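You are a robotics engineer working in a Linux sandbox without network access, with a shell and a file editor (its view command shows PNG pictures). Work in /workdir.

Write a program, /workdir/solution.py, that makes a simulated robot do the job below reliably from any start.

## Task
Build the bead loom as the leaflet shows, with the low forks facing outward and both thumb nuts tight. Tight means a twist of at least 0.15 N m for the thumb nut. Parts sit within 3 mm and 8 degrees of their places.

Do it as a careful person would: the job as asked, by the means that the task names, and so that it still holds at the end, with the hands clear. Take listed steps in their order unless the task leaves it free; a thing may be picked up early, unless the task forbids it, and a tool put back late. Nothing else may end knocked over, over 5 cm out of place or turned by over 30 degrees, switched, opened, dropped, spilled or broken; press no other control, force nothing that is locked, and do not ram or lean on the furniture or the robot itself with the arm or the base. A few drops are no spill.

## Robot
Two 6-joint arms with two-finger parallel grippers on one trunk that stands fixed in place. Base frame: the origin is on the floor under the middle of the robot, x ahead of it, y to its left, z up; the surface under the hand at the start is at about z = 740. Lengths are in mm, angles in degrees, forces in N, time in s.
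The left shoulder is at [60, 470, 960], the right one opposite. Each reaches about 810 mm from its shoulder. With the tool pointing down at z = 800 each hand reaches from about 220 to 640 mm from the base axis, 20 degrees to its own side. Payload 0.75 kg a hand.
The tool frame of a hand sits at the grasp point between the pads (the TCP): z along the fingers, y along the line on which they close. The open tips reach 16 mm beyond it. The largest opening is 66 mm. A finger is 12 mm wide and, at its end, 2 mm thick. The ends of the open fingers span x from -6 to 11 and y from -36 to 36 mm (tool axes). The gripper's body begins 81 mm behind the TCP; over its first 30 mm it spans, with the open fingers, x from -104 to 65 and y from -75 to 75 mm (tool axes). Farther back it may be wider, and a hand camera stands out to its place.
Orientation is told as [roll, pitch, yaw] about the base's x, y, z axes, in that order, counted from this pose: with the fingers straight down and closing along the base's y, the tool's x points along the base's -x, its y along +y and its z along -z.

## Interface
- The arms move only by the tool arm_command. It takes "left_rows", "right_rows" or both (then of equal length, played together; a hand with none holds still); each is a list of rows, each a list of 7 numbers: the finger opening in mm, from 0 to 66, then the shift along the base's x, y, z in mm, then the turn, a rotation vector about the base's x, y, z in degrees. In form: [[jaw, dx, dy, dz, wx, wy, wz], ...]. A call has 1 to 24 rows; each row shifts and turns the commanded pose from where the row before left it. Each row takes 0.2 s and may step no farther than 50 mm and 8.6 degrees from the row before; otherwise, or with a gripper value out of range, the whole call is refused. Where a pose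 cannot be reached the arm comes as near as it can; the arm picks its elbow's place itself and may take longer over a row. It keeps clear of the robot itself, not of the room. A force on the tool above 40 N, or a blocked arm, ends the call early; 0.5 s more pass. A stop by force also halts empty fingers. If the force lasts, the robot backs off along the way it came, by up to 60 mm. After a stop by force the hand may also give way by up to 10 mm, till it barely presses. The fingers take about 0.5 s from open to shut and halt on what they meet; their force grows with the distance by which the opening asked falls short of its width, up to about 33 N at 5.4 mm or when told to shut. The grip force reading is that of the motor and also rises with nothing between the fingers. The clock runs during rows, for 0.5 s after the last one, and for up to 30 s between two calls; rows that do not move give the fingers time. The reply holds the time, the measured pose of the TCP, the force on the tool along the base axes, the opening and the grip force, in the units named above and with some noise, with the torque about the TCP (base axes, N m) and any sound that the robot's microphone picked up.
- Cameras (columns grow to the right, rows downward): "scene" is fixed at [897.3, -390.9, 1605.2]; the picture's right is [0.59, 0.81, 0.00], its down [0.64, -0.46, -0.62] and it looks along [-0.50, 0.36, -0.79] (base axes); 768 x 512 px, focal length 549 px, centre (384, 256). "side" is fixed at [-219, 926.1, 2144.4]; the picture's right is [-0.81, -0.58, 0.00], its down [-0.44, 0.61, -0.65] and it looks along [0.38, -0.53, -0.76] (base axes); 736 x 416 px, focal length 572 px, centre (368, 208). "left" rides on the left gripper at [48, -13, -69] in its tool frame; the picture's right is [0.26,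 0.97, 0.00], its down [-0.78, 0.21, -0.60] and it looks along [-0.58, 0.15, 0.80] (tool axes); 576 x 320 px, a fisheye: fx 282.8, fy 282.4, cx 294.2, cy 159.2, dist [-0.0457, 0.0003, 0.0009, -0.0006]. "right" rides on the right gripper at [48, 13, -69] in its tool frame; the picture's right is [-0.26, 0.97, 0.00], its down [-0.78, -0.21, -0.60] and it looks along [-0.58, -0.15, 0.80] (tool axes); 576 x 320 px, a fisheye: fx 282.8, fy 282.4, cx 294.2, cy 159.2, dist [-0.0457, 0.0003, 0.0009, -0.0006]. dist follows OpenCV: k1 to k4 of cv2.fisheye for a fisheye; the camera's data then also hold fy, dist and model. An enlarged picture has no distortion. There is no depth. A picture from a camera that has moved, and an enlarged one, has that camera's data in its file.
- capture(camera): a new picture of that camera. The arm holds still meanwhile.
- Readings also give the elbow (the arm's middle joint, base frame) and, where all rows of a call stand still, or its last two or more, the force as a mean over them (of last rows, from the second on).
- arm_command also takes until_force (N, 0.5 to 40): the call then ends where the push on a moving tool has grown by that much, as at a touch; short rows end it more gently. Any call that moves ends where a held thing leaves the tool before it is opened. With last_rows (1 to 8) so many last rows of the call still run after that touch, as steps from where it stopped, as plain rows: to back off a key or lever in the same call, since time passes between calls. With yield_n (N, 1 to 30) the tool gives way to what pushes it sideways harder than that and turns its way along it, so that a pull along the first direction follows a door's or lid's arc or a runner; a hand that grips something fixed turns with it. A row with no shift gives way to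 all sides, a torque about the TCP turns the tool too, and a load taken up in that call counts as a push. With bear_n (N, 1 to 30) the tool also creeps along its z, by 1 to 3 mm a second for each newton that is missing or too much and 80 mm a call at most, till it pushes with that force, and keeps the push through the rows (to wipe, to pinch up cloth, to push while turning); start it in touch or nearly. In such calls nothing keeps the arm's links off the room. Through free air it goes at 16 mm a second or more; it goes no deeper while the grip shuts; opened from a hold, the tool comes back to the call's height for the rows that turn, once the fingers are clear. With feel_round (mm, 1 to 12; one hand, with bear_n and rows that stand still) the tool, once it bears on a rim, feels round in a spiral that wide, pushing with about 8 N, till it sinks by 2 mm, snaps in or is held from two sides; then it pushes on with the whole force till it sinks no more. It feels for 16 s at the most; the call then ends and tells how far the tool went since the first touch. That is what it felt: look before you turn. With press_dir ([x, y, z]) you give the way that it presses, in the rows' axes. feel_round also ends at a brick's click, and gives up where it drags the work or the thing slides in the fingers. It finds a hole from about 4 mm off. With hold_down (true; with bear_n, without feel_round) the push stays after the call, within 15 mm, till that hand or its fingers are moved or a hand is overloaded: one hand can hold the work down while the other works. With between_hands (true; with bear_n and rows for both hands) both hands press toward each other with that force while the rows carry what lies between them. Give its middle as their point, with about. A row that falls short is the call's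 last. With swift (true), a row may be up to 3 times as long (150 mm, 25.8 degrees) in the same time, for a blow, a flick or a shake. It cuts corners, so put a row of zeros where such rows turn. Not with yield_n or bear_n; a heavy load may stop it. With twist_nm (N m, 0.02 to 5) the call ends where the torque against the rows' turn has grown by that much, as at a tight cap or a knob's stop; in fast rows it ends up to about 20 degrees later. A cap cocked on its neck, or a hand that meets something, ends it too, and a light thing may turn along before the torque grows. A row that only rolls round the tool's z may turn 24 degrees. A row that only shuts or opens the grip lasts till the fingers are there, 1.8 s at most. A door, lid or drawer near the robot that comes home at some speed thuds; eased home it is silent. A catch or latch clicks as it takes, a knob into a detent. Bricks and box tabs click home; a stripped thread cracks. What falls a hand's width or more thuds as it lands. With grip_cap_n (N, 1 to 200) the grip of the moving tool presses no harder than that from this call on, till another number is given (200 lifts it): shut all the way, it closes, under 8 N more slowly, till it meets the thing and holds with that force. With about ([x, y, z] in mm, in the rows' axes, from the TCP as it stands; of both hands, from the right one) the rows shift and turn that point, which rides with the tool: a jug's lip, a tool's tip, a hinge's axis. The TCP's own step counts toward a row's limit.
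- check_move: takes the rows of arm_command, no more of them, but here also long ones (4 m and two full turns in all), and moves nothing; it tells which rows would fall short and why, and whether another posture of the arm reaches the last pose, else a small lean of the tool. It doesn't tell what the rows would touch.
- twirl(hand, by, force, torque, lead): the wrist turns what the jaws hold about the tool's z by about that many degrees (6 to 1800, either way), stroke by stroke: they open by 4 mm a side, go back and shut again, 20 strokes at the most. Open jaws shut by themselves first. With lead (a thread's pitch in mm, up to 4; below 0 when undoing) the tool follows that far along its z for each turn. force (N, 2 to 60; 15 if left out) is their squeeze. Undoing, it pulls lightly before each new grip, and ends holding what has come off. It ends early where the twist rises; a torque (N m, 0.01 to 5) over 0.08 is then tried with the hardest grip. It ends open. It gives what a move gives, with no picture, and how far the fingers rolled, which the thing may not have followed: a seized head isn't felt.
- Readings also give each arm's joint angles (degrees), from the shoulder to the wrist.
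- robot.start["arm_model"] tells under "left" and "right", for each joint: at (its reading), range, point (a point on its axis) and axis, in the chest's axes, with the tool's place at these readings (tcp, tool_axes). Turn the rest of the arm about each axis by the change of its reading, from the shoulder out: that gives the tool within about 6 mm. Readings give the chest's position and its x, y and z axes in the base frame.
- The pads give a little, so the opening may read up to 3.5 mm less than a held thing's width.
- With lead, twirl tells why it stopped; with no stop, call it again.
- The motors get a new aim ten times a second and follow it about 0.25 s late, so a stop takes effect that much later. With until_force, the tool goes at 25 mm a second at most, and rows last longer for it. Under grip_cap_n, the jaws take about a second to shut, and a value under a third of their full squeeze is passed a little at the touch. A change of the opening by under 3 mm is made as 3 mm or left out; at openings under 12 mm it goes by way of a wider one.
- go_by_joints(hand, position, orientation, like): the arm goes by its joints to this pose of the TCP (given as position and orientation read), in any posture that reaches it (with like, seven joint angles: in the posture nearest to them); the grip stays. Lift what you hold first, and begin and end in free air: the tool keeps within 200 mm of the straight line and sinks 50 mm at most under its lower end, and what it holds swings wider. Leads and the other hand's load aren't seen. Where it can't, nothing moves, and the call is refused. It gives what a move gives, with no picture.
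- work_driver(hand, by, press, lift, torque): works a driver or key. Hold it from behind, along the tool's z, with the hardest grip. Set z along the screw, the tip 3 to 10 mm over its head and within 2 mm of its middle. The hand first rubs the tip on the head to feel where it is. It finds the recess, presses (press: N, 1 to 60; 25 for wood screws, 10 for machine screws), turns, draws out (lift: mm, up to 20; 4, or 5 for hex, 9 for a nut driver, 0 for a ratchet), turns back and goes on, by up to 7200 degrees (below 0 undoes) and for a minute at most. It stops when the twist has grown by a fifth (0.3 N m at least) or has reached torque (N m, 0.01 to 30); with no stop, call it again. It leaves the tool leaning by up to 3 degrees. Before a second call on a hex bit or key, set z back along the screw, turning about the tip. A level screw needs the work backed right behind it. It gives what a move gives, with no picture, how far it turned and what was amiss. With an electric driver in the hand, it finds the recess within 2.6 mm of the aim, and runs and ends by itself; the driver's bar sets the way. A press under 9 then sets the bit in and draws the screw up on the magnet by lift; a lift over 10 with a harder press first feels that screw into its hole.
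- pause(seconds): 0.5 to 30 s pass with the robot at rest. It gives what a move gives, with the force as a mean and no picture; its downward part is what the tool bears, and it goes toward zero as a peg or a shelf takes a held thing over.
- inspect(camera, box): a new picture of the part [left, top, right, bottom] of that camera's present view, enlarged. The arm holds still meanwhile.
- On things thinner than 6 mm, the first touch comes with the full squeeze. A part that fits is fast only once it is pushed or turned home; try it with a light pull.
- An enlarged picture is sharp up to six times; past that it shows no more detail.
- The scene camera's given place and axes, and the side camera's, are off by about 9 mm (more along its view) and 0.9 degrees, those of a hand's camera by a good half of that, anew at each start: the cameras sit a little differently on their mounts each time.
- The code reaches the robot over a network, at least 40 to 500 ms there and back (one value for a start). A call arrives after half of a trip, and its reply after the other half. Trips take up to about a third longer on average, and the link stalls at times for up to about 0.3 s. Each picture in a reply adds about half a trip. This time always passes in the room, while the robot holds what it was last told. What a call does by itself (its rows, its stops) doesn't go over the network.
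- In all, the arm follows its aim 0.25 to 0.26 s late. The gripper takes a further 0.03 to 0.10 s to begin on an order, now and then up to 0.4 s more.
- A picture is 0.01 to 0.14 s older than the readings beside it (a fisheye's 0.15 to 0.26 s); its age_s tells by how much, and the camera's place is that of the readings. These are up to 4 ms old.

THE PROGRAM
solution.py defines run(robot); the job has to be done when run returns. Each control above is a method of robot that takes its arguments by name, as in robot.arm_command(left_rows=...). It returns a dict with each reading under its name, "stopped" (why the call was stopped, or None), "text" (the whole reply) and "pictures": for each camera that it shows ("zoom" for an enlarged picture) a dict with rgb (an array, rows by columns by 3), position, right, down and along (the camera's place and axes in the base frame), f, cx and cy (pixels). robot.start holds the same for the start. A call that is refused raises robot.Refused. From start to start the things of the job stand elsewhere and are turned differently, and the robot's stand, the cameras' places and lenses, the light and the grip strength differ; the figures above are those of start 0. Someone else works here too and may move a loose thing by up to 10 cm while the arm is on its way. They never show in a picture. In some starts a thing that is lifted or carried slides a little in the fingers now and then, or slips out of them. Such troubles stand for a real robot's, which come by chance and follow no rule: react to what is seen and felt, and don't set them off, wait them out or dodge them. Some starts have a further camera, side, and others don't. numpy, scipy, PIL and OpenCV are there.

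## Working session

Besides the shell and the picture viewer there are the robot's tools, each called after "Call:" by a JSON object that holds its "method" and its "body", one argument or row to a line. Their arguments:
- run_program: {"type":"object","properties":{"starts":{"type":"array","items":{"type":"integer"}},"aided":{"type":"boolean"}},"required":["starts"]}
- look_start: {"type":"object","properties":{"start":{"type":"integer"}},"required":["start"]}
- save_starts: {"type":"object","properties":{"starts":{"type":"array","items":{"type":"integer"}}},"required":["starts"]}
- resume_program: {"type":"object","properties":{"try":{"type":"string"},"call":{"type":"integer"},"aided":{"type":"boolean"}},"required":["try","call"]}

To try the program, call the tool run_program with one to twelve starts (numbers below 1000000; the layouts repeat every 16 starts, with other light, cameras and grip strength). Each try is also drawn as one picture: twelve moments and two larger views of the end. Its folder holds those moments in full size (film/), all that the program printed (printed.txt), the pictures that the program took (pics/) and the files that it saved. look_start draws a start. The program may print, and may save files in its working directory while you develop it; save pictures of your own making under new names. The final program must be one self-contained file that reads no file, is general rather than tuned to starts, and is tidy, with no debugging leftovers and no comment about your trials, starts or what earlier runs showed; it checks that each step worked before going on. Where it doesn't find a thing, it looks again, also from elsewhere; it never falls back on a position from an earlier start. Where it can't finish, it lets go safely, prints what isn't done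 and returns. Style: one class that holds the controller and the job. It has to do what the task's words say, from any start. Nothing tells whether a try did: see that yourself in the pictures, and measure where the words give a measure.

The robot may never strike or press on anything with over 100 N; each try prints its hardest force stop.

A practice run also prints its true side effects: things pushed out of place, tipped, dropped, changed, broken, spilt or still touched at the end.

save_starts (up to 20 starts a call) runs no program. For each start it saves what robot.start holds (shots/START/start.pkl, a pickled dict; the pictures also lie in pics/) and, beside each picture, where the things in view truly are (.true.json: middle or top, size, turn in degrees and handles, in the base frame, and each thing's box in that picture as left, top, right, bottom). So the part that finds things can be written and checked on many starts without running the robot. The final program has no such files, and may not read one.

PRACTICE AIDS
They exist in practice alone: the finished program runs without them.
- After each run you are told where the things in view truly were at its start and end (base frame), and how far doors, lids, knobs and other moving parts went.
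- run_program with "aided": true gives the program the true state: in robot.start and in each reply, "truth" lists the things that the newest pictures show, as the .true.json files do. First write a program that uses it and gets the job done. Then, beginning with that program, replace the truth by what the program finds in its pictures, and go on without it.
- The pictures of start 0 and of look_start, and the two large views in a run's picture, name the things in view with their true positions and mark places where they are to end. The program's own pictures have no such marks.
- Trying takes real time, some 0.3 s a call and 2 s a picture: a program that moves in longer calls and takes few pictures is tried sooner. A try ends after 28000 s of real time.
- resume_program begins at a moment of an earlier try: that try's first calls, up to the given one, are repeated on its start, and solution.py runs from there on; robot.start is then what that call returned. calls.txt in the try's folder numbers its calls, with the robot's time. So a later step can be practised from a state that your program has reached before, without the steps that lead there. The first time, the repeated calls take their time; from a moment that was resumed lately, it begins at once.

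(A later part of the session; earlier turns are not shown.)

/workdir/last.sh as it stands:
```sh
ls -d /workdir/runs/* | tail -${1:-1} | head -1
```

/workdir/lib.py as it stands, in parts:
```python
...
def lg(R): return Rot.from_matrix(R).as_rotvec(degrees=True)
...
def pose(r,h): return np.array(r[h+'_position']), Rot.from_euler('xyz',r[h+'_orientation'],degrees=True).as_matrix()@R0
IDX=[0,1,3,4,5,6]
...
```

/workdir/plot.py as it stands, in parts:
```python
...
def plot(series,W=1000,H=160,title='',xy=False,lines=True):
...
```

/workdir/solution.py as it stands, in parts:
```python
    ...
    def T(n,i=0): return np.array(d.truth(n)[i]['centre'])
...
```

View /workdir/v/a.png

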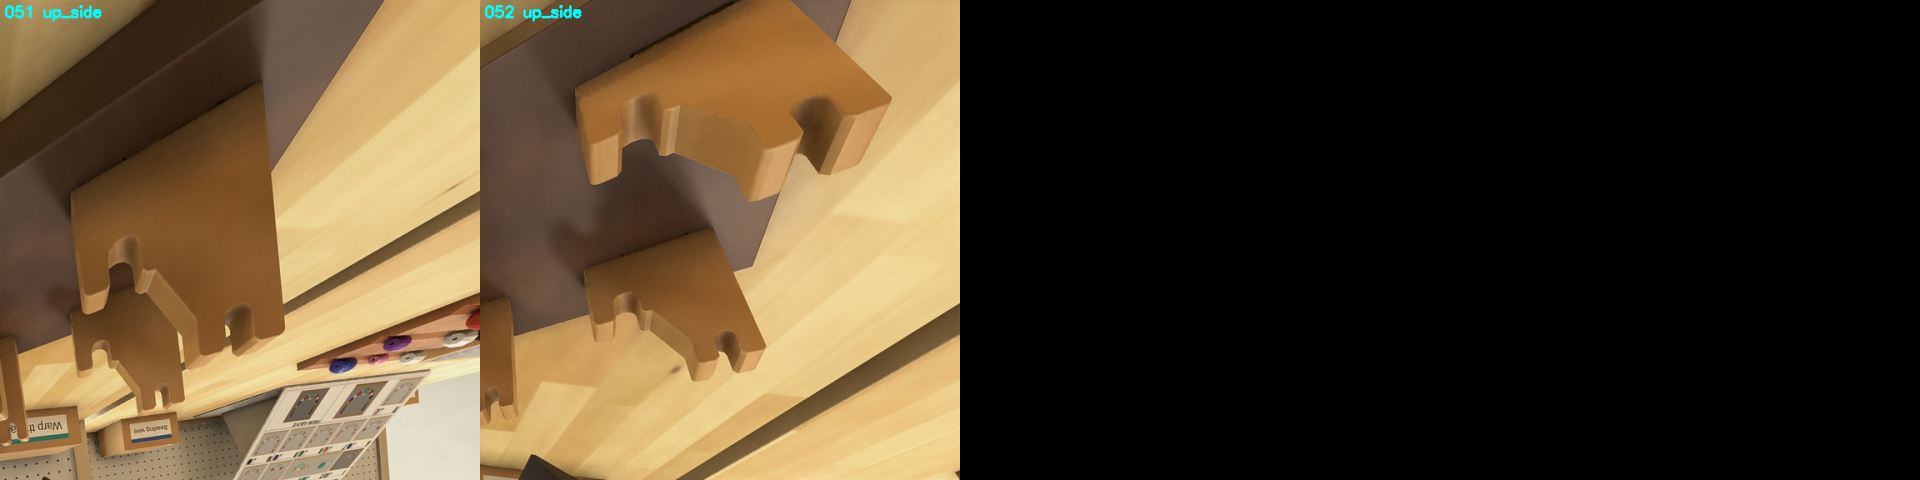

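View /workdir/v/b.png

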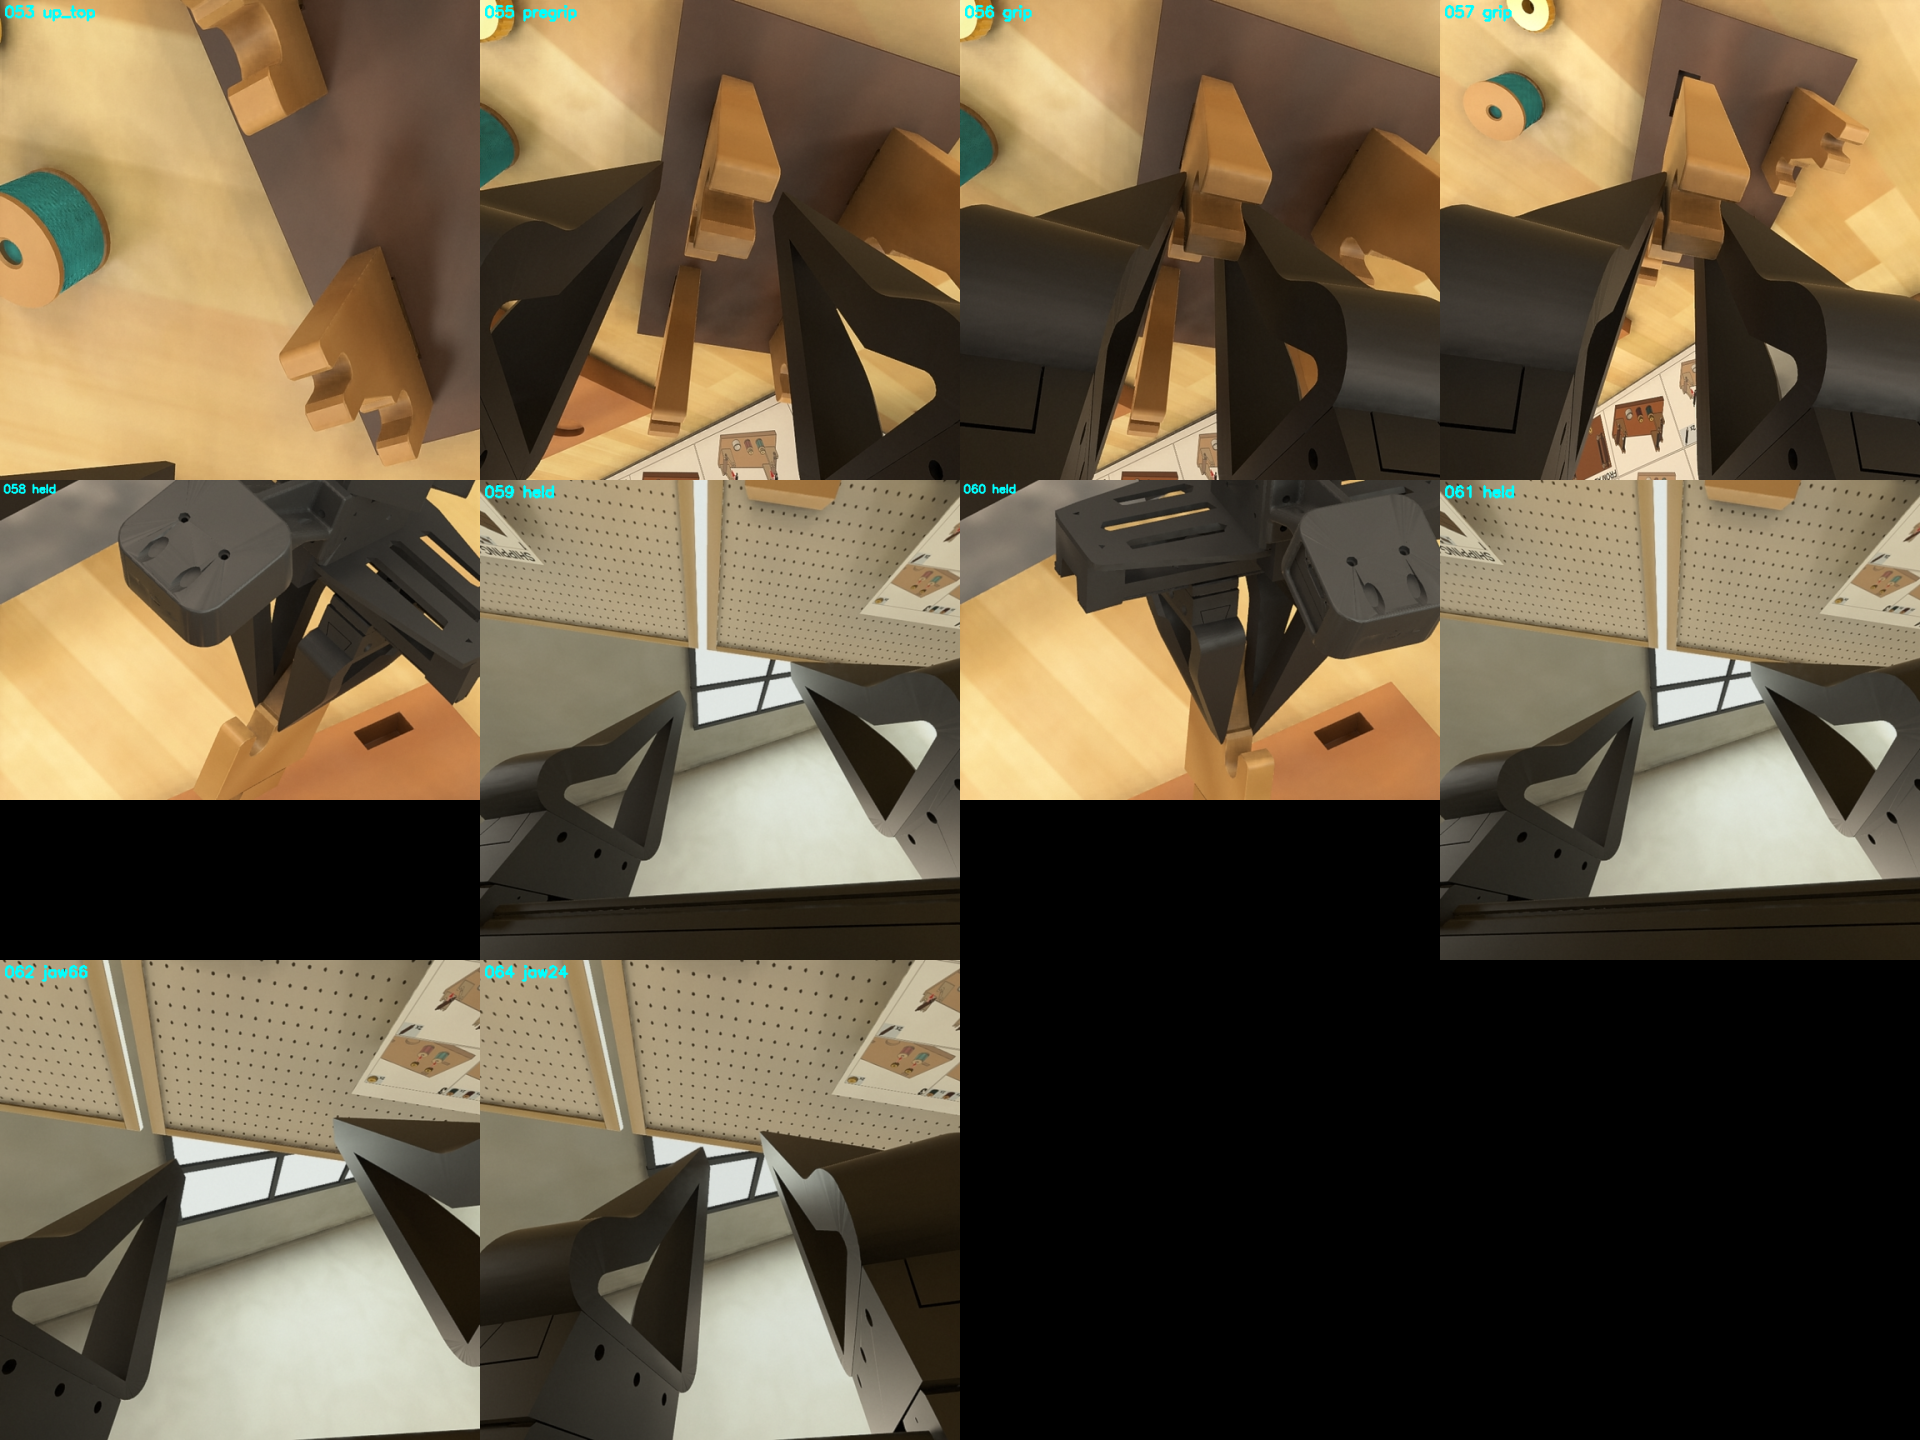

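```bash
cd /workdir; d=$(./last.sh); python3 - <<E
from lib import *
np.set_printoptions(precision=1,suppress=True,linewidth=170)
L=pickle.load(open('$d/log.pkl','rb'))
last={}
for l in L['log'][:60]:
    h=l['h']; p,R=pose(l['r'],h); e=p-l['cp']; w=lg(R@l['cR'].T)
    extra=[x for x in l['r']['text'].split('\n') if not x.startswith(('left_','right_','chest','t:')) and 'joints allow' not in x]
    if extra or l is L['log'][2] or len(last.get(h,[]))<6: print(h[0],l['cp'],e,w,np.array(l['r'][h+'_joint angles'])[IDX],[x[:250] for x in extra])
    last.setdefault(h,[]).append(1)
E
```

```text
l [ 300.  450. 1000.] [ 2.6 -2.3  4. ] [-0.2 -0.4  0.3] [  5.1 -21.  122.1   0.1  78.6   5.3] []
r [ 300. -450. 1000.] [0.3 2.2 7.2] [ 0.7  0.3 -0. ] [  4.6 -21.2 121.6   0.8  79.9   4.4] []
r [447.6 -48.7 939.3] [-0.1 -2.9 -0.3] [-1.9 -0.2  0.2] [ 44.3  46.1  41.8   8.5  88.5 139.3] []
r [ 414.2 -123.6  877.3] [20.1 50.3 32.1] [ -8.3 -20.7  96.2] [ 41.5  37.9  63.2  14.7  74.2 175. ] ['right hand out of reach, approached as far as the arm can: row 6 (row 6: joint 6 at its end (1 is at the shoulder); short by 2.0 mm and 4.0 degrees)']
r [432.9 -62.5 897.3] [  1.7 -11.3  12. ] [  -2.3   56.7 -117.5] [ 41.2  37.8  63.6  15.5  73.9 175. ] ['right hand out of reach, approached as far as the arm can: row 1 (row 1: joint 6 at its end (1 is at the shoulder); short by 5.0 mm and 7.0 degrees)']
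r [405.8 -46.8 926.1] [ 28.5 -27.8 -16.8] [  2.7  14.7 -76.1] [ 41.1  37.6  63.9  15.6  73.8 175. ] ['right hand out of reach, approached as far as the arm can: row 1 (row 1: joint 6 at its end (1 is at the shoulder); short by 6.0 mm and 7.0 degrees)']
r [ 373.3 -120.6  887.1] [60.8 43.9 22.1] [-26.9 -13.5  82.9] [ 40.9  37.3  64.6  15.9  73.6 175.1] ['right hand out of reach, approached as far as the arm can: row 1 (row 1: joint 6 at its end (1 is at the shoulder); short by 3.0 mm and 7.0 degrees)']
r [434.9 -42.4 905.9] [ -1.1 -34.5   3.5] [  9.  -17.7 131.1] [ 40.9  37.3  64.6  16.   73.7 175.2] ['right hand out of reach, approached as far as the arm can: row 1 (row 1: joint 6 at its end (1 is at the shoulder); short by 13.0 mm and 7.0 degrees)']
r [ 358.9 -164.2  876.6] [75.3 84.3 30.5] [  17.6   67.3 -131.6] [ 40.3  36.4  66.8  17.1  71.7 175.2] ['right hand out of reach, approached as far as the arm can: row 1 (row 1: joint 6 at its end (1 is at the shoulder); short by 8.0 mm and 6.0 degrees)']
r [384.8 -44.  917.5] [60.5  0.3 13.4] [-22.3   2.6 131.1] [ 48.1  59.9  16.4  -0.6 105.5 154.2] ['right hand out of reach, approached as far as the arm can: row 6 (row 6: the arm is stretched; short by 8.0 mm and 7.0 degrees)']
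r [ 343.4 -156.4  869.7] [88.9 81.4 38.6] [  -5.3   61.8 -128.8] [ 41.   40.5  58.8  16.   79.9 175.2] ['right hand out of reach, approached as far as the arm can: row 5 (row 5: joint 6 at its end (1 is at the shoulder); short by 2.0 mm and 4.0 degrees)']
r [387.3  -4.4 927. ] [69.9 61.7  3.8] [ 33.3 -28.5 -75. ] [ 63.2  64.2  17.2 -36.5  80.3  77. ] ['right hand out of reach, approached as far as the arm can: row 3 (row 3: the arm is stretched; short by 6.0 mm and 7.0 degrees)']
r [ 362.1 -145.6  937.2] [ 90.4 186.8 -14.3] [-18.  -31.7  -7.1] [ 63.3  67.2  11.9 -37.1  87.5  85.6] ['right hand out of reach, approached as far as the arm can: row 2 (row 2: the arm is stretched; short by 4.0 mm and 4.0 degrees)']
r [ 332.  -117.1  907.7] [153.6 197.5 -16.8] [ 66.   22.8 -42.6] [  52.5   45.6   73.9 -164.6    3.   155.2] ['right hand out of reach, approached as far as the arm can: row 2 (row 2: joint 4 at its end (1 is at the shoulder); short by 3.0 mm and 3.0 degrees)']
r [ 500.8 -142.1  939.5] [-15.8 221.4 -50.4] [ 52.8   8.4 -81.2] [  52.4   45.5   74.  -167.9    2.3  158. ] ['right hand out of reach, approached as far as the arm can: row 1 (row 1: joint 4 at its end (1 is at the shoulder); short by 34.0 mm and 8.0 degrees)']
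r [ 321.8 -168.7  875. ] [ 15.6 224.  -17.9] [ 68.7 -15.1 -57. ] [  80.    53.9   82.6 -105.4   70.8  133.8] ["right hand out of reach, approached as far as the arm can: row 7 (row 7: the arm would meet the robot's body; short by 27.0 mm and 8.0 degrees)"]
r [ 427.4 -119.5  940.6] [-46.  197.7 -56.8] [ 21.9 -61.7 -47.6] [ 77.2  70.1  32.8 -74.9  83.3  96.6] ['right hand out of reach, approached as far as the arm can: row 4 (row 4: joint 2 at its end (1 is at the shoulder); short by 9.0 mm and 4.0 degrees)']
r [ 342.4 -126.6  876.3] [ 38.5 203.6   6. ] [-87.2 -56.7  57.6] [ 77.2  70.3  32.5 -74.5  83.7  96.3] ['right hand out of reach, approached as far as the arm can: row 1 (row 1: joint 2 at its end (1 is at the shoulder); short by 6.0 mm and 8.0 degrees)']
r [334.4 -98.1 870. ] [102.9 185.3 -11.4] [ 45.5 -46.6   9.9] [  57.2   62.6   79.2 -175.    66.   150.3] ['right hand out of reach, approached as far as the arm can: row 3 (row 3: joint 4 at its end (1 is at the shoulder); short by 5.0 mm and 7.0 degrees)']
r [452.4 -36.3 918.4] [ 41.6 148.4 -27.8] [-17.6 -90.4  25.9] [  65.2   70.4   42.6 -109.9   53.1  107.4] ['right hand out of reach, approached as far as the arm can: row 6 (row 6: joint 2 at its end (1 is at the shoulder); short by 14.0 mm and 8.0 degrees)']
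r [ 300. -450. 1000.] [ 43.2 162.8 -19.7] [  9.  -85.9  40.7] [  35.4  -11.6  163.7 -174.9   56.1  158.4] ['right hand out of reach, approached as far as the arm can: row 12 (row 12: joint 4 at its end (1 is at the shoulder); short by 10.0 mm and 1.0 degrees)']
r [ 341. -236.  868.] [ -0.3 -44.1 104.7] [ 37.3 -75.1   9.8] [  36.5   -9.   163.6 -175.2   58.3  158.5] ['right hand out of reach, approached as far as the arm can: row 1 (row 1: joint 4 at its end (1 is at the shoulder); short by 23.0 mm and 4.0 degrees)']
r [ 306.4 -264.8  851.6] [ 18.1 -26.9  97.1] [ 23.9 -61.5  -1.2] [  36.6   30.1  164.7 -175.3  118.9  164.4] ["right hand out of reach, approached as far as the arm can: row 4 (row 4: the arm would meet the robot's body; short by 8.0 mm and 6.0 degrees)"]
r [ 306.4 -264.8  811.6] [ 18.2 -27.1 137.3] [ 23.9 -61.6  -1.3] [  36.5   30.1  164.6 -175.3  119.   164.4] ["right hand out of reach, approached as far as the arm can: row 1 (row 1: the arm would meet the robot's body; short by 40.0 mm and 0.0 degrees)"]
r [ 303.  -463.2  847.6] [ 30.  -27.1 132.8] [-19.4 -55.6  -0.1] [   0.4    2.8  176.9 -173.6   96.5  162.1] ["right hand out of reach, approached as far as the arm can: row 5 (row 5: the arm would meet the robot's body; short by 10.0 mm and 8.0 degrees)"]
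r [ 303.  -463.2  807.6] [ 29.6 -27.3 172.8] [-19.4 -55.6  -0.2] [   0.4    2.8  177.  -173.5   96.5  162.1] ["right hand out of reach, approached as far as the arm can: row 1 (row 1: the arm would meet the robot's body; short by 40.0 mm and 0.0 degrees)"]
r [ 518. -322.  901.] [-184.5 -163.1   77.4] [ 56.7 -84.4 -56.9] [   0.     1.5  177.  -175.6   94.2  162. ] ['right hand out of reach, approached as far as the arm can: row 1 (row 1: joint 3, 4 at its end (1 is at the shoulder); short by 18.0 mm and 7.0 degrees)']
r [ 518. -322.  861.] [-184.7 -162.8  112.9] [ 56.5 -84.6 -56.5] [   0.     5.5  176.9 -175.7   98.4  162. ] ["right hand out of reach, approached as far as the arm can: row 1 (row 1: the arm would meet the robot's body; short by 34.0 mm and 0.0 degrees)"]
r [ 454.9 -322.   891.1] [-121.8 -165.3   83.2] [-20.  -59.7   3.3] [   0.4    5.6  176.9 -174.5   98.6  162.1] ["right hand out of reach, approached as far as the arm can: row 1 (row 1: the arm would meet the robot's body; short by 6.0 mm and 7.0 degrees)"]
r [ 454.9 -322.   851.1] [-121.8 -165.1  123.1] [-20.  -59.7   3.2] [   0.6    5.8  176.9 -174.2   98.8  162.1] ["right hand out of reach, approached as far as the arm can: row 1 (row 1: the arm would meet the robot's body; short by 39.0 mm and 0.0 degrees)"]
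r [ 518. -273.  899.] [-184.1 -211.    74.1] [ 56.5 -84.  -56.6] [   0.1    4.9  176.9 -175.8   97.3  161.9] ['right hand out of reach, approached as far as the arm can: row 1 (row 1: joint 3, 4 at its end (1 is at the shoulder); short by 6.0 mm and 7.0 degrees)']
r [ 518. -273.  859.] [-184.2 -211.1  114.4] [ 56.6 -84.4 -56.4] [   0.1    5.7  176.9 -175.8   98.4  161.9] ["right hand out of reach, approached as far as the arm can: row 1 (row 1: the arm would meet the robot's body; short by 39.0 mm and 0.0 degrees)"]
r [ 454.9 -273.   889.1] [-121.1 -211.1   84.3] [-19.5 -59.7   4.3] [   0.1    5.7  176.9 -175.8   98.4  161.9] ["right hand out of reach, approached as far as the arm can: row 1 (row 1: the arm would meet the robot's body; short by 6.0 mm and 8.0 degrees)"]
r [ 454.9 -273.   849.1] [-121.  -211.1  124.3] [-19.5 -59.7   4.3] [   0.1    5.7  176.9 -175.8   98.4  161.9] ["right hand out of reach, approached as far as the arm can: row 1 (row 1: the arm would meet the robot's body; short by 40.0 mm and 0.0 degrees)"]
r [ 300. -450. 1000.] [ 33.6 -35.9 -25.3] [-18.9 -93.9  10.3] [   0.1    3.8  176.9 -175.3   96.3  161.8] ['right hand out of reach, approached as far as the arm can: row 1 (row 1: joint 3, 4 at its end (1 is at the shoulder); short by 37.0 mm and 5.0 degrees)']
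l [414.3  58.4 919.9] [ 0.9  3.6 -2.4] [-0.4  1.1  0.4] [ 52.5  33.   70.1 -10.3  67.2 -17.5] []
l [422.4  50.1 884.4] [  1.    3.8 -11.9] [ 0.8  0.5 -0.1] [ 53.2  32.4  82.5 -16.9  46.2  30.7] []
l [410.9 107.7 937.5] [ -3.4   0.5 -13.9] [ 1.8  0.6 -0.5] [45.5 31.7 70.   1.8 78.4 55.9] []
l [372.7  46.7 928.7] [ 0.3  3.7 -0.5] [ 0.5 -0.5  0.8] [50.8 34.3 64.9  6.5 78.4 40.7] []
l [421.1  68.4 886. ] [ -3.3   0.9 -10.4] [ 1.   2.6 -0.9] [ 46.   24.8  98.2  14.   25.7 -92.4] []
l [384.8 114.6 910.4] [ 38.2  -2.2 -13.4] [-33.6  43.7 108.5] [  39.8   26.8   85.3   14.7   56.5 -175.3] ['left hand out of reach, approached as far as the arm can: row 1 (row 1: joint 6 at its end (1 is at the shoulder); short by 6.0 mm and 6.0 degrees)']
l [436.2  19.5 895.2] [-12.4  89.3   3.3] [-19.8  29.9 167.1] [  40.2   27.7   83.4   13.8   58.1 -175.3] ['left hand out of reach, approached as far as the arm can: row 1 (row 1: joint 6 at its end (1 is at the shoulder); short by 10.0 mm and 6.0 degrees)']
l [382.7 159.7 905.4] [ 41.2 -51.1  -6.8] [-14.4  58.1 162.6] [  40.3   27.7   83.4   13.8   58.1 -175.3] ['left hand out of reach, approached as far as the arm can: row 1 (row 1: joint 6 at its end (1 is at the shoulder); short by 35.0 mm and 5.0 degrees)']
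l [383.2 101.6 890. ] [40.6  2.4  7.7] [  24.9  -80.6 -152. ] [  40.8   27.7   83.7   13.7   56.6 -175.4] ['left hand out of reach, approached as far as the arm can: row 1 (row 1: joint 6 at its end (1 is at the shoulder); short by 15.0 mm and 6.0 degrees)']
l [446.3  69.9 895.6] [-22.   33.2   3.8] [   8.5  -12.3 -108.9] [  41.7   28.3   81.9   10.7   58.7 -175.4] ['left hand out of reach, approached as far as the arm can: row 1 (row 1: joint 6 at its end (1 is at the shoulder); short by 4.0 mm and 4.0 degrees)']
l [356.7 139.2 894.7] [ 66.7 -36.6   4.6] [ 23.2   8.5 -35.5] [  42.    28.3   81.8    9.9   58.6 -175.3] ['left hand out of reach, approached as far as the arm can: row 1 (row 1: joint 6 at its end (1 is at the shoulder); short by 10.0 mm and 7.0 degrees)']
```

```bash
cd /workdir
cat > an2.py <<'E'
import sys; from lib import *; from plot import *
np.set_printoptions(precision=2,suppress=True,linewidth=170)
L=pickle.load(open('runs/004_start0/log.pkl','rb')); K=Kin(L['st'],'right')
A=[]
for l in L['log']:
    if l['h']!='right': continue
    qr=np.array(l['r']['right_joint angles'])[IDX]
    qc=K.ik(l['cp'],l['cR'],qr); qm=K.ik(*pose(l['r'],'right'),qr)
    J=K.fk(qm,True)[2]; tau=(J[:3]*180/np.pi/1000).T@l['r']['right_force']+J[3:].T@l['r']['right_moment']
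    A.append(np.r_[qc-qm,tau])
A=np.array(A)
ims=[plot([(A[:51,j],A[:51,6+j]),(A[51:,j],A[51:,6+j])],W=400,H=300,xy=True,lines=False,title=f'j{j} tau vs lag') for j in range(6)]
cv2.imwrite('v/a.png',np.vstack([np.hstack(ims[:3]),np.hstack(ims[3:])]))
for j in range(6): print(j,np.polyfit(A[:51,j],A[:51,6+j],1),np.polyfit(A[51:,j],A[51:,6+j],1))
E
python3 an2.py
```

```text
0 [-0.68  0.4 ] [-0.66  0.32]
1 [-1.54  0.83] [-0.35  0.29]
2 [-2.94 -1.39] [-2.6  -4.27]
3 [-0.6 -0.7] [-0.43 -0.38]
4 [ 0.47 -0.03] [ 1.25 -0.92]
5 [-0.26  0.25] [-0.26  0.09]
```

View /workdir/v/a.png

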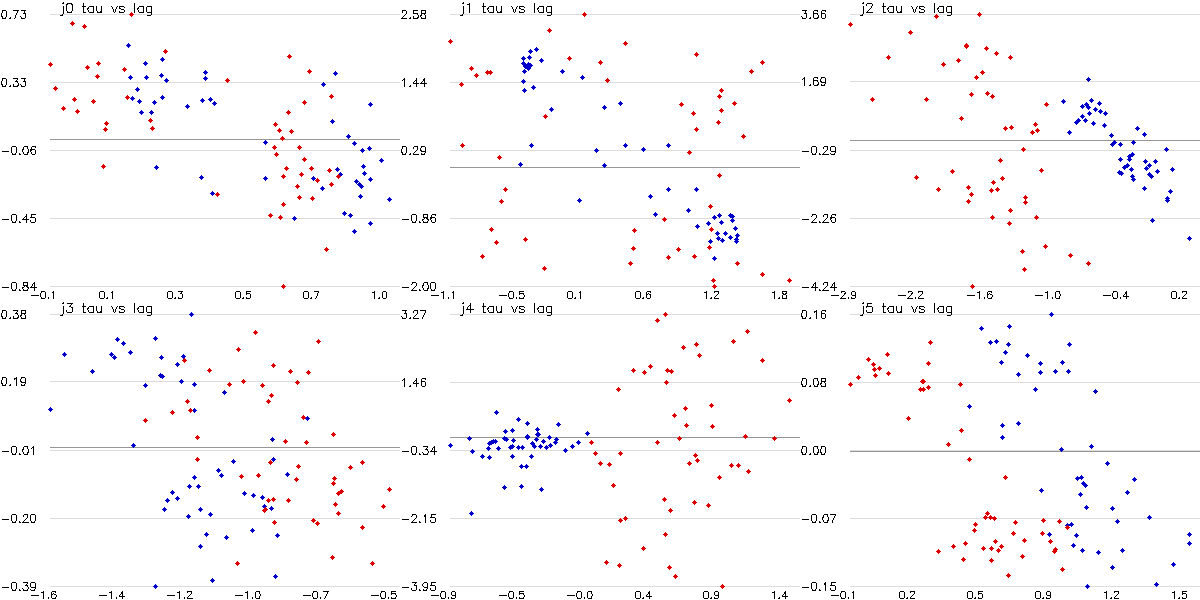

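```bash
mkdir -p /workdir/src; cd /workdir; cat > src/a_head.py <<'E'
"""Builds the bead loom of the leaflet with two soft arms and four cameras."""

import itertools
import math
from types import SimpleNamespace as Record

import cv2
import numpy as np

E
cat > src/b_geom.py <<'E'

# --------------------------------------------------------------------------- poses

UP = np.array([0.0, 0.0, 1.0])
TOOL_DOWN = np.diag([-1.0, 1.0, -1.0])
RADIAN = math.pi / 180


def rotation(vector):
    """Rotation matrix of a rotation vector in degrees."""
    return cv2.Rodrigues(np.asarray(vector, float) * RADIAN)[0]


def rotation_vector(matrix):
    return cv2.Rodrigues(np.ascontiguousarray(matrix))[0].ravel() / RADIAN


def about_x(angle):
    c, s = math.cos(angle * RADIAN), math.sin(angle * RADIAN)
    return np.array([[1, 0, 0], [0, c, -s], [0, s, c]])


def about_y(angle):
    c, s = math.cos(angle * RADIAN), math.sin(angle * RADIAN)
    return np.array([[c, 0, s], [0, 1, 0], [-s, 0, c]])


def about_z(angle):
    c, s = math.cos(angle * RADIAN), math.sin(angle * RADIAN)
    return np.array([[c, -s, 0], [s, c, 0], [0, 0, 1]])


def frame(position=(0, 0, 0), axes=None):
    pose = np.eye(4)
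    pose[:3, 3] = position
    if axes is not None:
        pose[:3, :3] = axes
    return pose


def flat(x, y, z, yaw=0.0):
    return frame((x, y, z), about_z(yaw))


def inverse(pose):
    return frame(-pose[:3, 3] @ pose[:3, :3], pose[:3, :3].T)


def carry(pose, points):
    return np.asarray(points, float) @ pose[:3, :3].T + pose[:3, 3]


def shifted(pose, shift):
    return frame(pose[:3, 3] + shift, pose[:3, :3])


def nudged(pose, twist):
    """The pose shifted by twist[:3] and turned about its own origin by twist[3:]."""
    return frame(pose[:3, 3] + twist[:3], rotation(twist[3:]) @ pose[:3, :3])


def twist_between(start, end):
    return np.r_[end[:3, 3] - start[:3, 3], rotation_vector(end[:3, :3] @ start[:3, :3].T)]


def length(vector):
    return float(np.linalg.norm(vector))


def unit(vectors):
    vectors = np.asarray(vectors, float)
    return vectors / np.maximum(np.linalg.norm(vectors, axis=-1, keepdims=True), 1e-9)


def angle_between(a, b):
    return math.acos(np.clip(unit(a) @ unit(b), -1, 1)) / RADIAN


def heading(vector):
    return math.atan2(vector[1], vector[0]) / RADIAN


def wrapped(angle):
    return (angle + 180) % 360 - 180


# --------------------------------------------------------------------------- arm geometry

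JOINTS = [0, 1, 3, 4, 5, 6]


def arm_geometry(name, start):
    model = start["arm_model"][name]
    points = np.array(model["point"]) + start["chest position"]
    upper = points[3] - points[1]
    return Record(
        name=name,
        side=1 if name == "right" else -1,
        shoulder=points[1],
        upper=length(upper),
        bend=math.copysign(angle_between(upper, UP), upper[0]) - model["at"][1],
        fore=length(points[5] - points[3]),
        hand=length(np.array(model["tcp"]) - model["point"][5]),
        limits=np.array(model["range"])[JOINTS].T,
    )


def skeleton(arm, q):
    """Elbow, wrist and tool pose at the joint angles q."""
    swing = about_z(arm.side * q[0])
    elbow = arm.shoulder + (swing @ about_y(q[1] + arm.bend))[:, 2] * arm.upper
    forearm = swing @ about_y(q[1] + q[2])
    wrist = elbow + forearm[:, 2] * arm.fore
    axes = forearm @ about_z(arm.side * q[3]) @ about_y(q[4]) @ about_z(arm.side * q[5])
    return elbow, wrist, frame(wrist + axes[:, 2] * arm.hand, axes)


def tool_pose(arm, q):
    return skeleton(arm, q)[2]


def joint_angles(arm, pose):
    """Elbow-up joint angles for a tool pose; beyond reach, those of the stretched arm."""
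    wrist = pose[:3, 3] - pose[:3, 2] * arm.hand - arm.shoulder
    span = min(length(wrist), arm.upper + arm.fore)
    knee = math.acos(max(-1, min(1, (span ** 2 - arm.upper ** 2 - arm.fore ** 2) / (2 * arm.upper * arm.fore))))
    slope = math.atan2(math.hypot(wrist[0], wrist[1]), wrist[2])
    slope -= math.atan2(arm.fore * math.sin(knee), arm.upper + arm.fore * math.cos(knee))
    swing = heading(wrist)
    rest = (about_z(swing) @ about_y((slope + knee) / RADIAN)).T @ pose[:3, :3]
    return np.array([
        arm.side * swing,
        slope / RADIAN - arm.bend,
        knee / RADIAN + arm.bend,
        arm.side * heading(rest[:2, 2]),
        math.acos(max(-1, min(1, rest[2, 2]))) / RADIAN,
        arm.side * heading((-rest[2, 0], rest[2, 1])),
    ])


def jacobian(arm, q):
    """Tool twist (mm, degrees) per degree of each joint."""
    pose = tool_pose(arm, q)
    return np.array([twist_between(pose, tool_pose(arm, q + step)) for step in np.eye(6) * 0.05]).T / 0.05

E
cat > t_motion.py <<'E'
import sys,pickle; sys.path.insert(0,'/workdir')
exec(open('/workdir/src/a_head.py').read()+open('/workdir/src/b_geom.py').read())
np.set_printoptions(precision=2,suppress=True,linewidth=170)
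def read_pose(r,h):
    a=r[h+'_orientation']; return frame(r[h+'_position'],about_z(a[2])@about_y(a[1])@about_x(a[0])@TOOL_DOWN)
def lean(arm,p,a,spin=0,side=0):
    return about_z(heading(np.array(p)-arm.shoulder))@about_x(side)@about_y(-a)@about_z(spin)@TOOL_DOWN
class M:
    def __init__(s,robot):
        s.robot=robot; s.r=s.st=robot.start; s.f=open('log.txt','w'); s.log=[]; s.npic=0
        s.arms={h:arm_geometry(h,s.st) for h in ('left','right')}
        for h,a in s.arms.items():
            a.pose=read_pose(s.r,h); a.q=joint_angles(a,a.pose); a.aim=a.q.copy(); a.jaw=66; a.centre=np.zeros(6); a.play=np.array([.3,.65,.25,.1,.1,.2])
    def pr(s,*a): print(*a,file=s.f,flush=True)
    def send(s,a,aims,still=0,**kw):
        rows=[]; q0=a.aim
        for q1 in aims:
            n=1
            while True:
                P=[tool_pose(a,q0+(q1-q0)*k/n) for k in range(n+1)]
                tw=np.array([twist_between(x,y) for x,y in zip(P,P[1:])])
                m=max(np.linalg.norm(tw[:,:3],axis=1).max()/45,np.linalg.norm(tw[:,3:],axis=1).max()/8.3)
                if m<=1: break
                n=int(np.ceil(n*m))
            rows+=[[float(a.jaw),*map(float,t)] for t in tw]; q0=q1
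        rows+=[[float(a.jaw),0,0,0,0,0,0]]*still
        qb=a.q
        while rows:
            r=s.robot.arm_command(**{a.name+'_rows':rows[:24]},**kw); rows=rows[24:]
            ex=[l for l in r['text'].split('\n') if not l.startswith(('left_','right_','chest','t:')) and 'joints allow' not in l]
            if ex: s.pr('!!',ex); break
        s.r=r; a.aim=q0; a.pose=read_pose(r,a.name); a.q=joint_angles(a,a.pose)
        if ex: a.aim=a.q+a.centre; return r
        lag=a.aim-a.q; mv=a.q-qb
        a.centre=np.where(abs(mv)>.15,lag-np.sign(mv)*a.play,np.clip(a.centre,lag-a.play,lag+a.play))
        s.log.append(dict(h=a.name,aim=a.aim,q=a.q,F=r[a.name+'_force'],M=r[a.name+'_moment'],t=r['t']))
        return r
    def steer(s,a,T,still=0):
        w=joint_angles(a,T); d=w-a.q
        lag=a.aim-a.q
        k=np.clip(abs(d)/.08,0,1)**2
        s.send(a,[w+k*(a.centre+np.sign(d)*a.play)+(1-k)*lag],still)
        return twist_between(T,a.pose)
    def go(s,a,T,n=2,still=0):
        for i in range(n): e=s.steer(a,T,still if i==n-1 else 0)
        return e
    def pic(s,cam,box=None,tag=''):
        r=s.robot.capture(camera=cam) if box is None else s.robot.inspect(camera=cam,box=[int(b) for b in box])
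        p=r['pictures'][cam if box is None else 'zoom']; s.npic+=1
        pickle.dump(dict(pic=p,r=s.r,truth=r.get('truth'),cam=cam,tag=tag,box=box),open(f'p{s.npic:03d}.pkl','wb'))
        return p
    def truth(s,name): return [t for t in s.st['truth'] if name in t['name']]
    def save(s): pickle.dump(dict(log=s.log,st={k:v for k,v in s.st.items() if k!='pictures'}),open('log.pkl','wb'))
if __name__=='__main__':
    for s in range(4):
        st=pickle.load(open(f'/workdir/shots/{s}/start.pkl','rb'))
        for h in ('left','right'):
            a=arm_geometry(h,st); T=read_pose(st,h); q=joint_angles(a,T)
            print(a.shoulder,round(a.upper,1),round(a.bend,2),round(a.fore,1),round(a.hand,1),q-np.array(st[h+'_joint angles'])[JOINTS],abs(twist_between(T,tool_pose(a,q))).max()<1e-3)
E
python3 t_motion.py
cat > solution.py <<'E'
import sys; sys.path.insert(0,'/workdir')
from t_motion import *
def run(robot):
    m=M(robot); rng=np.random.default_rng(1); L,R=m.arms['left'],m.arms['right']
    m.go(L,frame([300,450,1000],TOOL_DOWN),1)
    for P,a,side in (([400,-150,880],0,0),([430,90,880],35,-20),([330,-50,880],0,0)):
        P=np.array(P,float); Rr=lean(R,P,a,0,side)
        m.pr('big',[m.steer(R,frame(P,Rr)) for i in range(3)][-1], R.q)
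        for k in range(12):
            d=rng.normal(size=3)*(1.5 if k%2 else 4); P=P+d
            es=[m.steer(R,frame(P,Rr)) for i in range(4)]
            m.pr(d,'|',*[e[:3] for e in es],es[-1][3:])
    m.save()
E
```

```text
[ 59.9 470.  960. ] 305.8 11.23 300.0 199.7 [ 0.03  0.01  0.06  0.01 -0.02  0.04] True
[  59.9 -470.   960. ] 305.9 11.23 299.9 199.7 [ 0.02  0.12 -0.21 -0.03  0.07  0.02] True
[ 60.  470.  959.7] 305.9 11.21 300.1 199.7 [ 0.06  0.03 -0.12 -0.05  0.06  0.05] True
[  60.  -470.   959.7] 305.9 11.23 299.9 199.8 [-0.06  0.05 -0.1   0.01 -0.01  0.04] True
[ 59.9 469.8 960.2] 305.9 11.23 299.9 199.7 [-0.03 -0.01  0.02  0.06 -0.17  0.08] True
[  59.9 -470.2  960.2] 305.8 11.23 300.0 199.7 [ 0.05 -0.03  0.05 -0.04 -0.08  0.05] True
[ 59.9 469.7 960.1] 305.8 11.24 299.9 199.7 [ 0.01 -0.05  0.02  0.03 -0.01  0.11] True
[  59.9 -470.3  960.1] 305.9 11.23 300.0 199.8 [ 0.01  0.12 -0.1  -0.02  0.04  0.1 ] True
```

Call:
{"method": "run_program", "body": {
  "starts": [3]
}}

```text
start 3: the program ran to its end; ended at 181 s after 154 calls; force stops 0; side effects: none; picture: runs/007_start3/film.png
truly, at the start (base frame, mm): loom base middle [378.0, -14.0, 773.0], turned 94.0 degrees; loom upright middle [585.0, 336.0, 790.0], turned -64.0 degrees; loom upright middle [521.0, 304.0, 790.0], turned -64.0 degrees; loom upright middle [628.0, 250.0, 790.0], turned -64.0 degrees; loom upright middle [563.0, 218.0, 790.0], turned -64.0 degrees; warp roller middle [495.0, -248.0, 761.0], turned -82.0 degrees; spring bar middle [502.0, -298.0, 759.0], turned -82.0 degrees; warp roller middle [509.0, -347.0, 761.0], turned -82.0 degrees; spring bar middle [516.0, -397.0, 759.0], turned -82.0 degrees; teal thread spool middle [302.0,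 219.0, 758.0], turned 23.0 degrees; red thread spool middle [591.0, -141.0, 758.0], turned -12.0 degrees; bead cup middle [325.0, -372.0, 754.0], turned -147.0 degrees; thumb nut middle [396.0, 224.0, 746.0], turned -76.0 degrees; thumb nut middle [383.0, -302.0, 746.0], turned 106.0 degrees; bar cradle middle [506.0, -323.0, 751.0], turned -82.0 degrees; parts block middle [572.0, 280.0, 749.0], turned -64.0 degrees
truly, at the end (base frame, mm): loom base middle [378.0, -14.0, 773.0], turned 94.0 degrees; loom upright middle [585.0, 336.0, 790.0], turned -64.0 degrees; loom upright middle [521.0, 304.0, 790.0], turned -64.0 degrees; loom upright middle [628.0, 250.0, 790.0], turned -64.0 degrees; loom upright middle [563.0, 218.0, 790.0], turned -64.0 degrees; warp roller middle [495.0, -248.0, 761.0], turned -82.0 degrees; spring bar middle [502.0, -298.0, 759.0], turned -82.0 degrees; warp roller middle [509.0, -347.0, 761.0], turned -82.0 degrees; spring bar middle [516.0, -397.0, 759.0], turned -82.0 degrees; teal thread spool middle [302.0, 219.0, 758.0], turned 23.0 degrees; red thread spool middle [591.0, -141.0, 758.0], turned -12.0 degrees; bead cup middle [325.0, -372.0, 754.0], turned -147.0 degrees; thumb nut middle [396.0, 224.0, 746.0], turned -76.0 degrees; thumb nut middle [383.0, -302.0, 746.0], turned 106.0 degrees; bar cradle middle [506.0, -323.0, 751.0], turned -82.0 degrees; parts block middle [572.0, 280.0, 749.0], turned -64.0 degrees
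```

```bash
cd /workdir; d=$(./last.sh); cat $d/log.txt
```

```text
big [-1.7  -1.1  -2.5  -0.42  0.01  0.12] [43.46 27.59 86.22 -0.33 66.49  0.19]
[1.38 3.29 1.32] | [1.52 0.41 2.58] [2.22 1.81 1.58] [-1.08 -1.49 -2.22] [-2.48 -1.59 -2.52] [-0.19  0.64  0.02]
[-1.95  1.36  0.67] | [ 0.77  0.86 -0.39] [-1.03 -0.04  0.31] [-0.23 -0.14  0.61] [1.07 0.16 0.61] [ 0.21 -0.08 -0.08]
[-2.15  2.32  1.46] | [ 0.82  0.93 -0.65] [0.52 1.33 0.75] [-1.28 -0.27 -0.25] [-1.08 -2.17 -0.25] [-0.27  0.43 -0.08]
[0.44 0.04 0.82] | [-0.72  0.69  0.13] [1.58 1.29 0.23] [ 0.38 -1.41  0.33] [-1.22  0.59  0.23] [-0.14  0.15  0.02]
[-2.95 -0.65 -1.93] | [1.42 2.74 0.06] [-0.68 -0.06  1.26] [-0.78 -2.06  0.16] [-0.78 -1.66 -1.94] [-0.56  0.3   0.22]
[ 0.9   0.06 -0.44] | [0.13 0.78 0.5 ] [1.03 0.28 0.8 ] [0.83 0.38 0.9 ] [0.53 0.58 0.9 ] [-0.   -0.14  0.22]
[-3.13 -1.03  0.03] | [ 0.75  0.41 -1.54] [-0.75 -0.19  0.66] [-1.45 -1.59 -2.04] [-1.35  1.91 -2.14] [ 0.01  0.28 -0.08]
[-0.41  1.94  1.51] | [-0.03 -0.03  1.05] [ 1.47 -0.83  0.85] [ 0.37 -0.13  0.25] [ 0.67  1.77 -0.85] [ 0.27 -0.29  0.02]
[-10.84  -7.56  -0.7 ] | [0.61 1.32 1.85] [-1.89 -0.18 -0.25] [-1.99 -1.88 -1.05] [-0.09 -0.18 -1.45] [-0.34  0.36  0.02]
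[-0.63  0.32  0.33] | [2.25 1.6  2.93] [-0.05 -0.2   0.43] [-1.55 -1.8  -3.47] [-0.25  1.2  -0.57] [0.08 0.21 0.12]
[ 8.47 -4.45 -1.51] | [ 0.47 -1.05  0.84] [-1.13  1.25 -0.46] [ 1.37 -0.75 -0.36] [0.07 1.75 0.24] [ 0.27 -0.29  0.12]
[3.06 0.97 0.99] | [-1.89 -4.02 -2.36] [-1.39  0.08 -0.76] [-0.19  0.48 -0.16] [ 0.81 -0.02 -0.56] [-0.   -0.14 -0.08]
big [ 0.1   1.2   1.5   0.25  0.14 -0.28] [ 62.33  50.38  53.18 -28.41  44.92  14.47]
[-2.06 -6.59  0.67] | [ 0.36  0.09 -7.97] [-0.54  0.59  0.93] [-0.44 -0.51 -0.17] [-0.14 -0.41 -0.17] [ 0.07 -0.06 -0.14]
[ 0.16 -1.84 -1.02] | [0.59 1.23 0.05] [0.19 0.63 0.85] [-0.21  0.53  1.15] [-1.81  0.53 -1.05] [ 0.28 -0.05  0.41]
[-0.29 -3.78 -0.39] | [ 1.18  0.21 -0.35] [-0.42 -0.19  0.25] [-0.52 -0.59 -1.05] [-0.42 -0.29  1.15] [-0.37 -0.09 -0.05]
[ 0.14  0.05 -0.76] | [0.94 1.36 2.71] [ 0.54 -0.74  0.11] [ 0.84 -2.24 -0.89] [-0.76 -0.24 -0.79] [-0.09  0.08  0.01]
[2.37 3.56 1.28] | [-1.04  0.09 -0.18] [ 1.16 -0.01 -0.48] [ 0.76  0.59 -0.78] [-0.14 -0.71 -3.48] [-0.21  0.04  0.16]
[-1.23  1.1  -0.75] | [-0.71 -1.7  -1.12] [-0.51  0.9   1.18] [0.49 1.5  2.38] [-0.31 -0.1   1.08] [ 0.18  0.25 -0.23]
[ 3.52 -4.29  3.66] | [ 1.27 -0.52 -2.18] [-0.03 -0.12  0.62] [-1.63 -0.42 -0.38] [-0.03  0.98  0.92] [ 0.35 -0.16  0.36]
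[-0.03 -1.87 -0.47] | [ 0.    0.06 -0.11] [ 0.2  -0.04 -0.61] [-0.1  -1.34 -1.51] [-0.1  -1.64 -1.31] [-0.28  0.15 -0.19]
[ 0.22  1.09 -3.93] | [0.29 0.17 5.12] [1.09 1.77 2.62] [-1.01 -0.53 -1.98] [-1.81 -0.13 -1.68] [-0.19  0.39  0.27]
[-1.66  0.3  -0.7 ] | [ 1.75 -0.03  0.52] [-1.95  0.67  0.22] [ 1.45 -0.23  0.22] [-0.05  1.77  1.22] [ 0.38 -0.09  0.21]
[ 0.94  3.04 -6.6 ] | [-1.29 -2.47 -2.39] [ 0.01  1.03 -0.59] [-0.49  2.93 -0.89] [ 0.51  0.23 -0.29] [-0.21 -0.23  0.39]
[ 0.38  1.84 -0.45] | [-0.68 -2.21  0.06] [-1.48  2.09  2.56] [0.52 0.89 1.56] [-0.28 -0.61 -0.24] [-0.16  0.2  -0.14]
big [-0.5  -1.4  -0.5  -0.01  0.36  0.13] [57.12 33.51 75.57  0.32 71.12 -0.39]
[-3.24  3.01  1.01] | [-2.06  0.39  1.29] [1.14 1.49 1.69] [-0.26 -1.11 -1.61] [-1.16 -2.91 -1.91] [-0.5   0.32  0.03]
[ 1.34 -0.52 -2.22] | [1.9  1.61 2.81] [0.6  2.51 1.11] [ 0.3  -0.29  1.41] [ 0.7  -0.59  1.21] [-0.19 -0.11  0.03]
[-0.44 -1.78  3.1 ] | [ 0.24  0.99 -1.59] [-0.26 -0.11  0.21] [-0.16 -0.61 -0.29] [ 0.04 -0.81 -0.29] [ 0.05  0.08 -0.17]
[ 0.29 -2.45 -1.79] | [0.95 2.14 1.8 ] [ 1.55 -0.16  0.2 ] [-1.15 -0.06  0.5 ] [-1.75 -0.96 -0.5 ] [-0.34  0.22  0.03]
[ 3.54  2.72 -2.56] | [ 0.81 -1.98 -0.44] [-1.29  0.02  0.46] [1.21 0.72 0.26] [ 2.11  1.22 -0.04] [ 0.03 -0.14  0.03]
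[-0.    0.67  0.7 ] | [0.02 0.85 1.56] [-1.58 -1.55  0.36] [-0.08  0.55 -1.94] [1.02 1.05 0.56] [ 0.06 -0.28  0.03]
[ 3.5   1.03 -0.38] | [-1.49 -1.37  0.44] [-0.69 -1.27 -1.36] [ 0.31 -0.67 -0.66] [0.41 0.83 0.74] [ 0.22 -0.02 -0.07]
[-0.39  1.58 -3.38] | [1.3  1.04 2.11] [-0.9   0.84 -0.59] [ 1.6  -0.06 -0.79] [0.4  0.04 0.21] [ 0.17 -0.11 -0.07]
[-0.55  0.13 -5.7 ] | [-0.55  0.11  1.72] [-0.75  0.21 -0.38] [-0.65  0.21 -1.38] [-0.55 -1.49 -0.88] [-0.39  0.13  0.13]
[ 0.5  -0.98  1.29] | [1.35 1.49 1.12] [ 0.15 -1.21 -0.58] [-0.25 -0.11 -0.28] [-1.25 -1.51 -0.08] [-0.39  0.13  0.13]
[-0.5   2.68  4.88] | [-1.54  1.11 -0.35] [1.06 0.01 0.25] [-1.04  0.51  0.35] [ 1.46 -0.69  0.15] [0.11 0.17 0.03]
[ 0.57 -1.31 -2.27] | [0.98 1.82 2.62] [1.48 1.42 0.52] [-2.32  0.32 -1.28] [-0.32 -1.48 -1.18] [-0.41 -0.09 -0.07]
```

```bash
cd /workdir; cat > an3.py <<'E'
import sys; from t_motion import *; from plot import *
L=pickle.load(open(sys.argv[1]+'/log.pkl','rb'))
l=[x for x in L['log'] if x['h']=='right']
aim=np.array([x['aim'] for x in l]); q=np.array([x['q'] for x in l])
ims=[]
for j in range(6):
    S=[]
    for a,b in ((3,51),(54,102),(105,153)):
        drive=aim[a:b,j]-q[a-1:b-1,j]; mv=q[a:b,j]-q[a-1:b-1,j]; S.append((drive,mv))
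    ims.append(plot(S,W=450,H=380,xy=True,lines=False,title=f'j{j} move vs (aim-q_before)'))
cv2.imwrite('v/a.png',np.vstack([np.hstack(ims[:3]),np.hstack(ims[3:])]))
E
python3 an3.py $(./last.sh)
```

```text
(no output)
```

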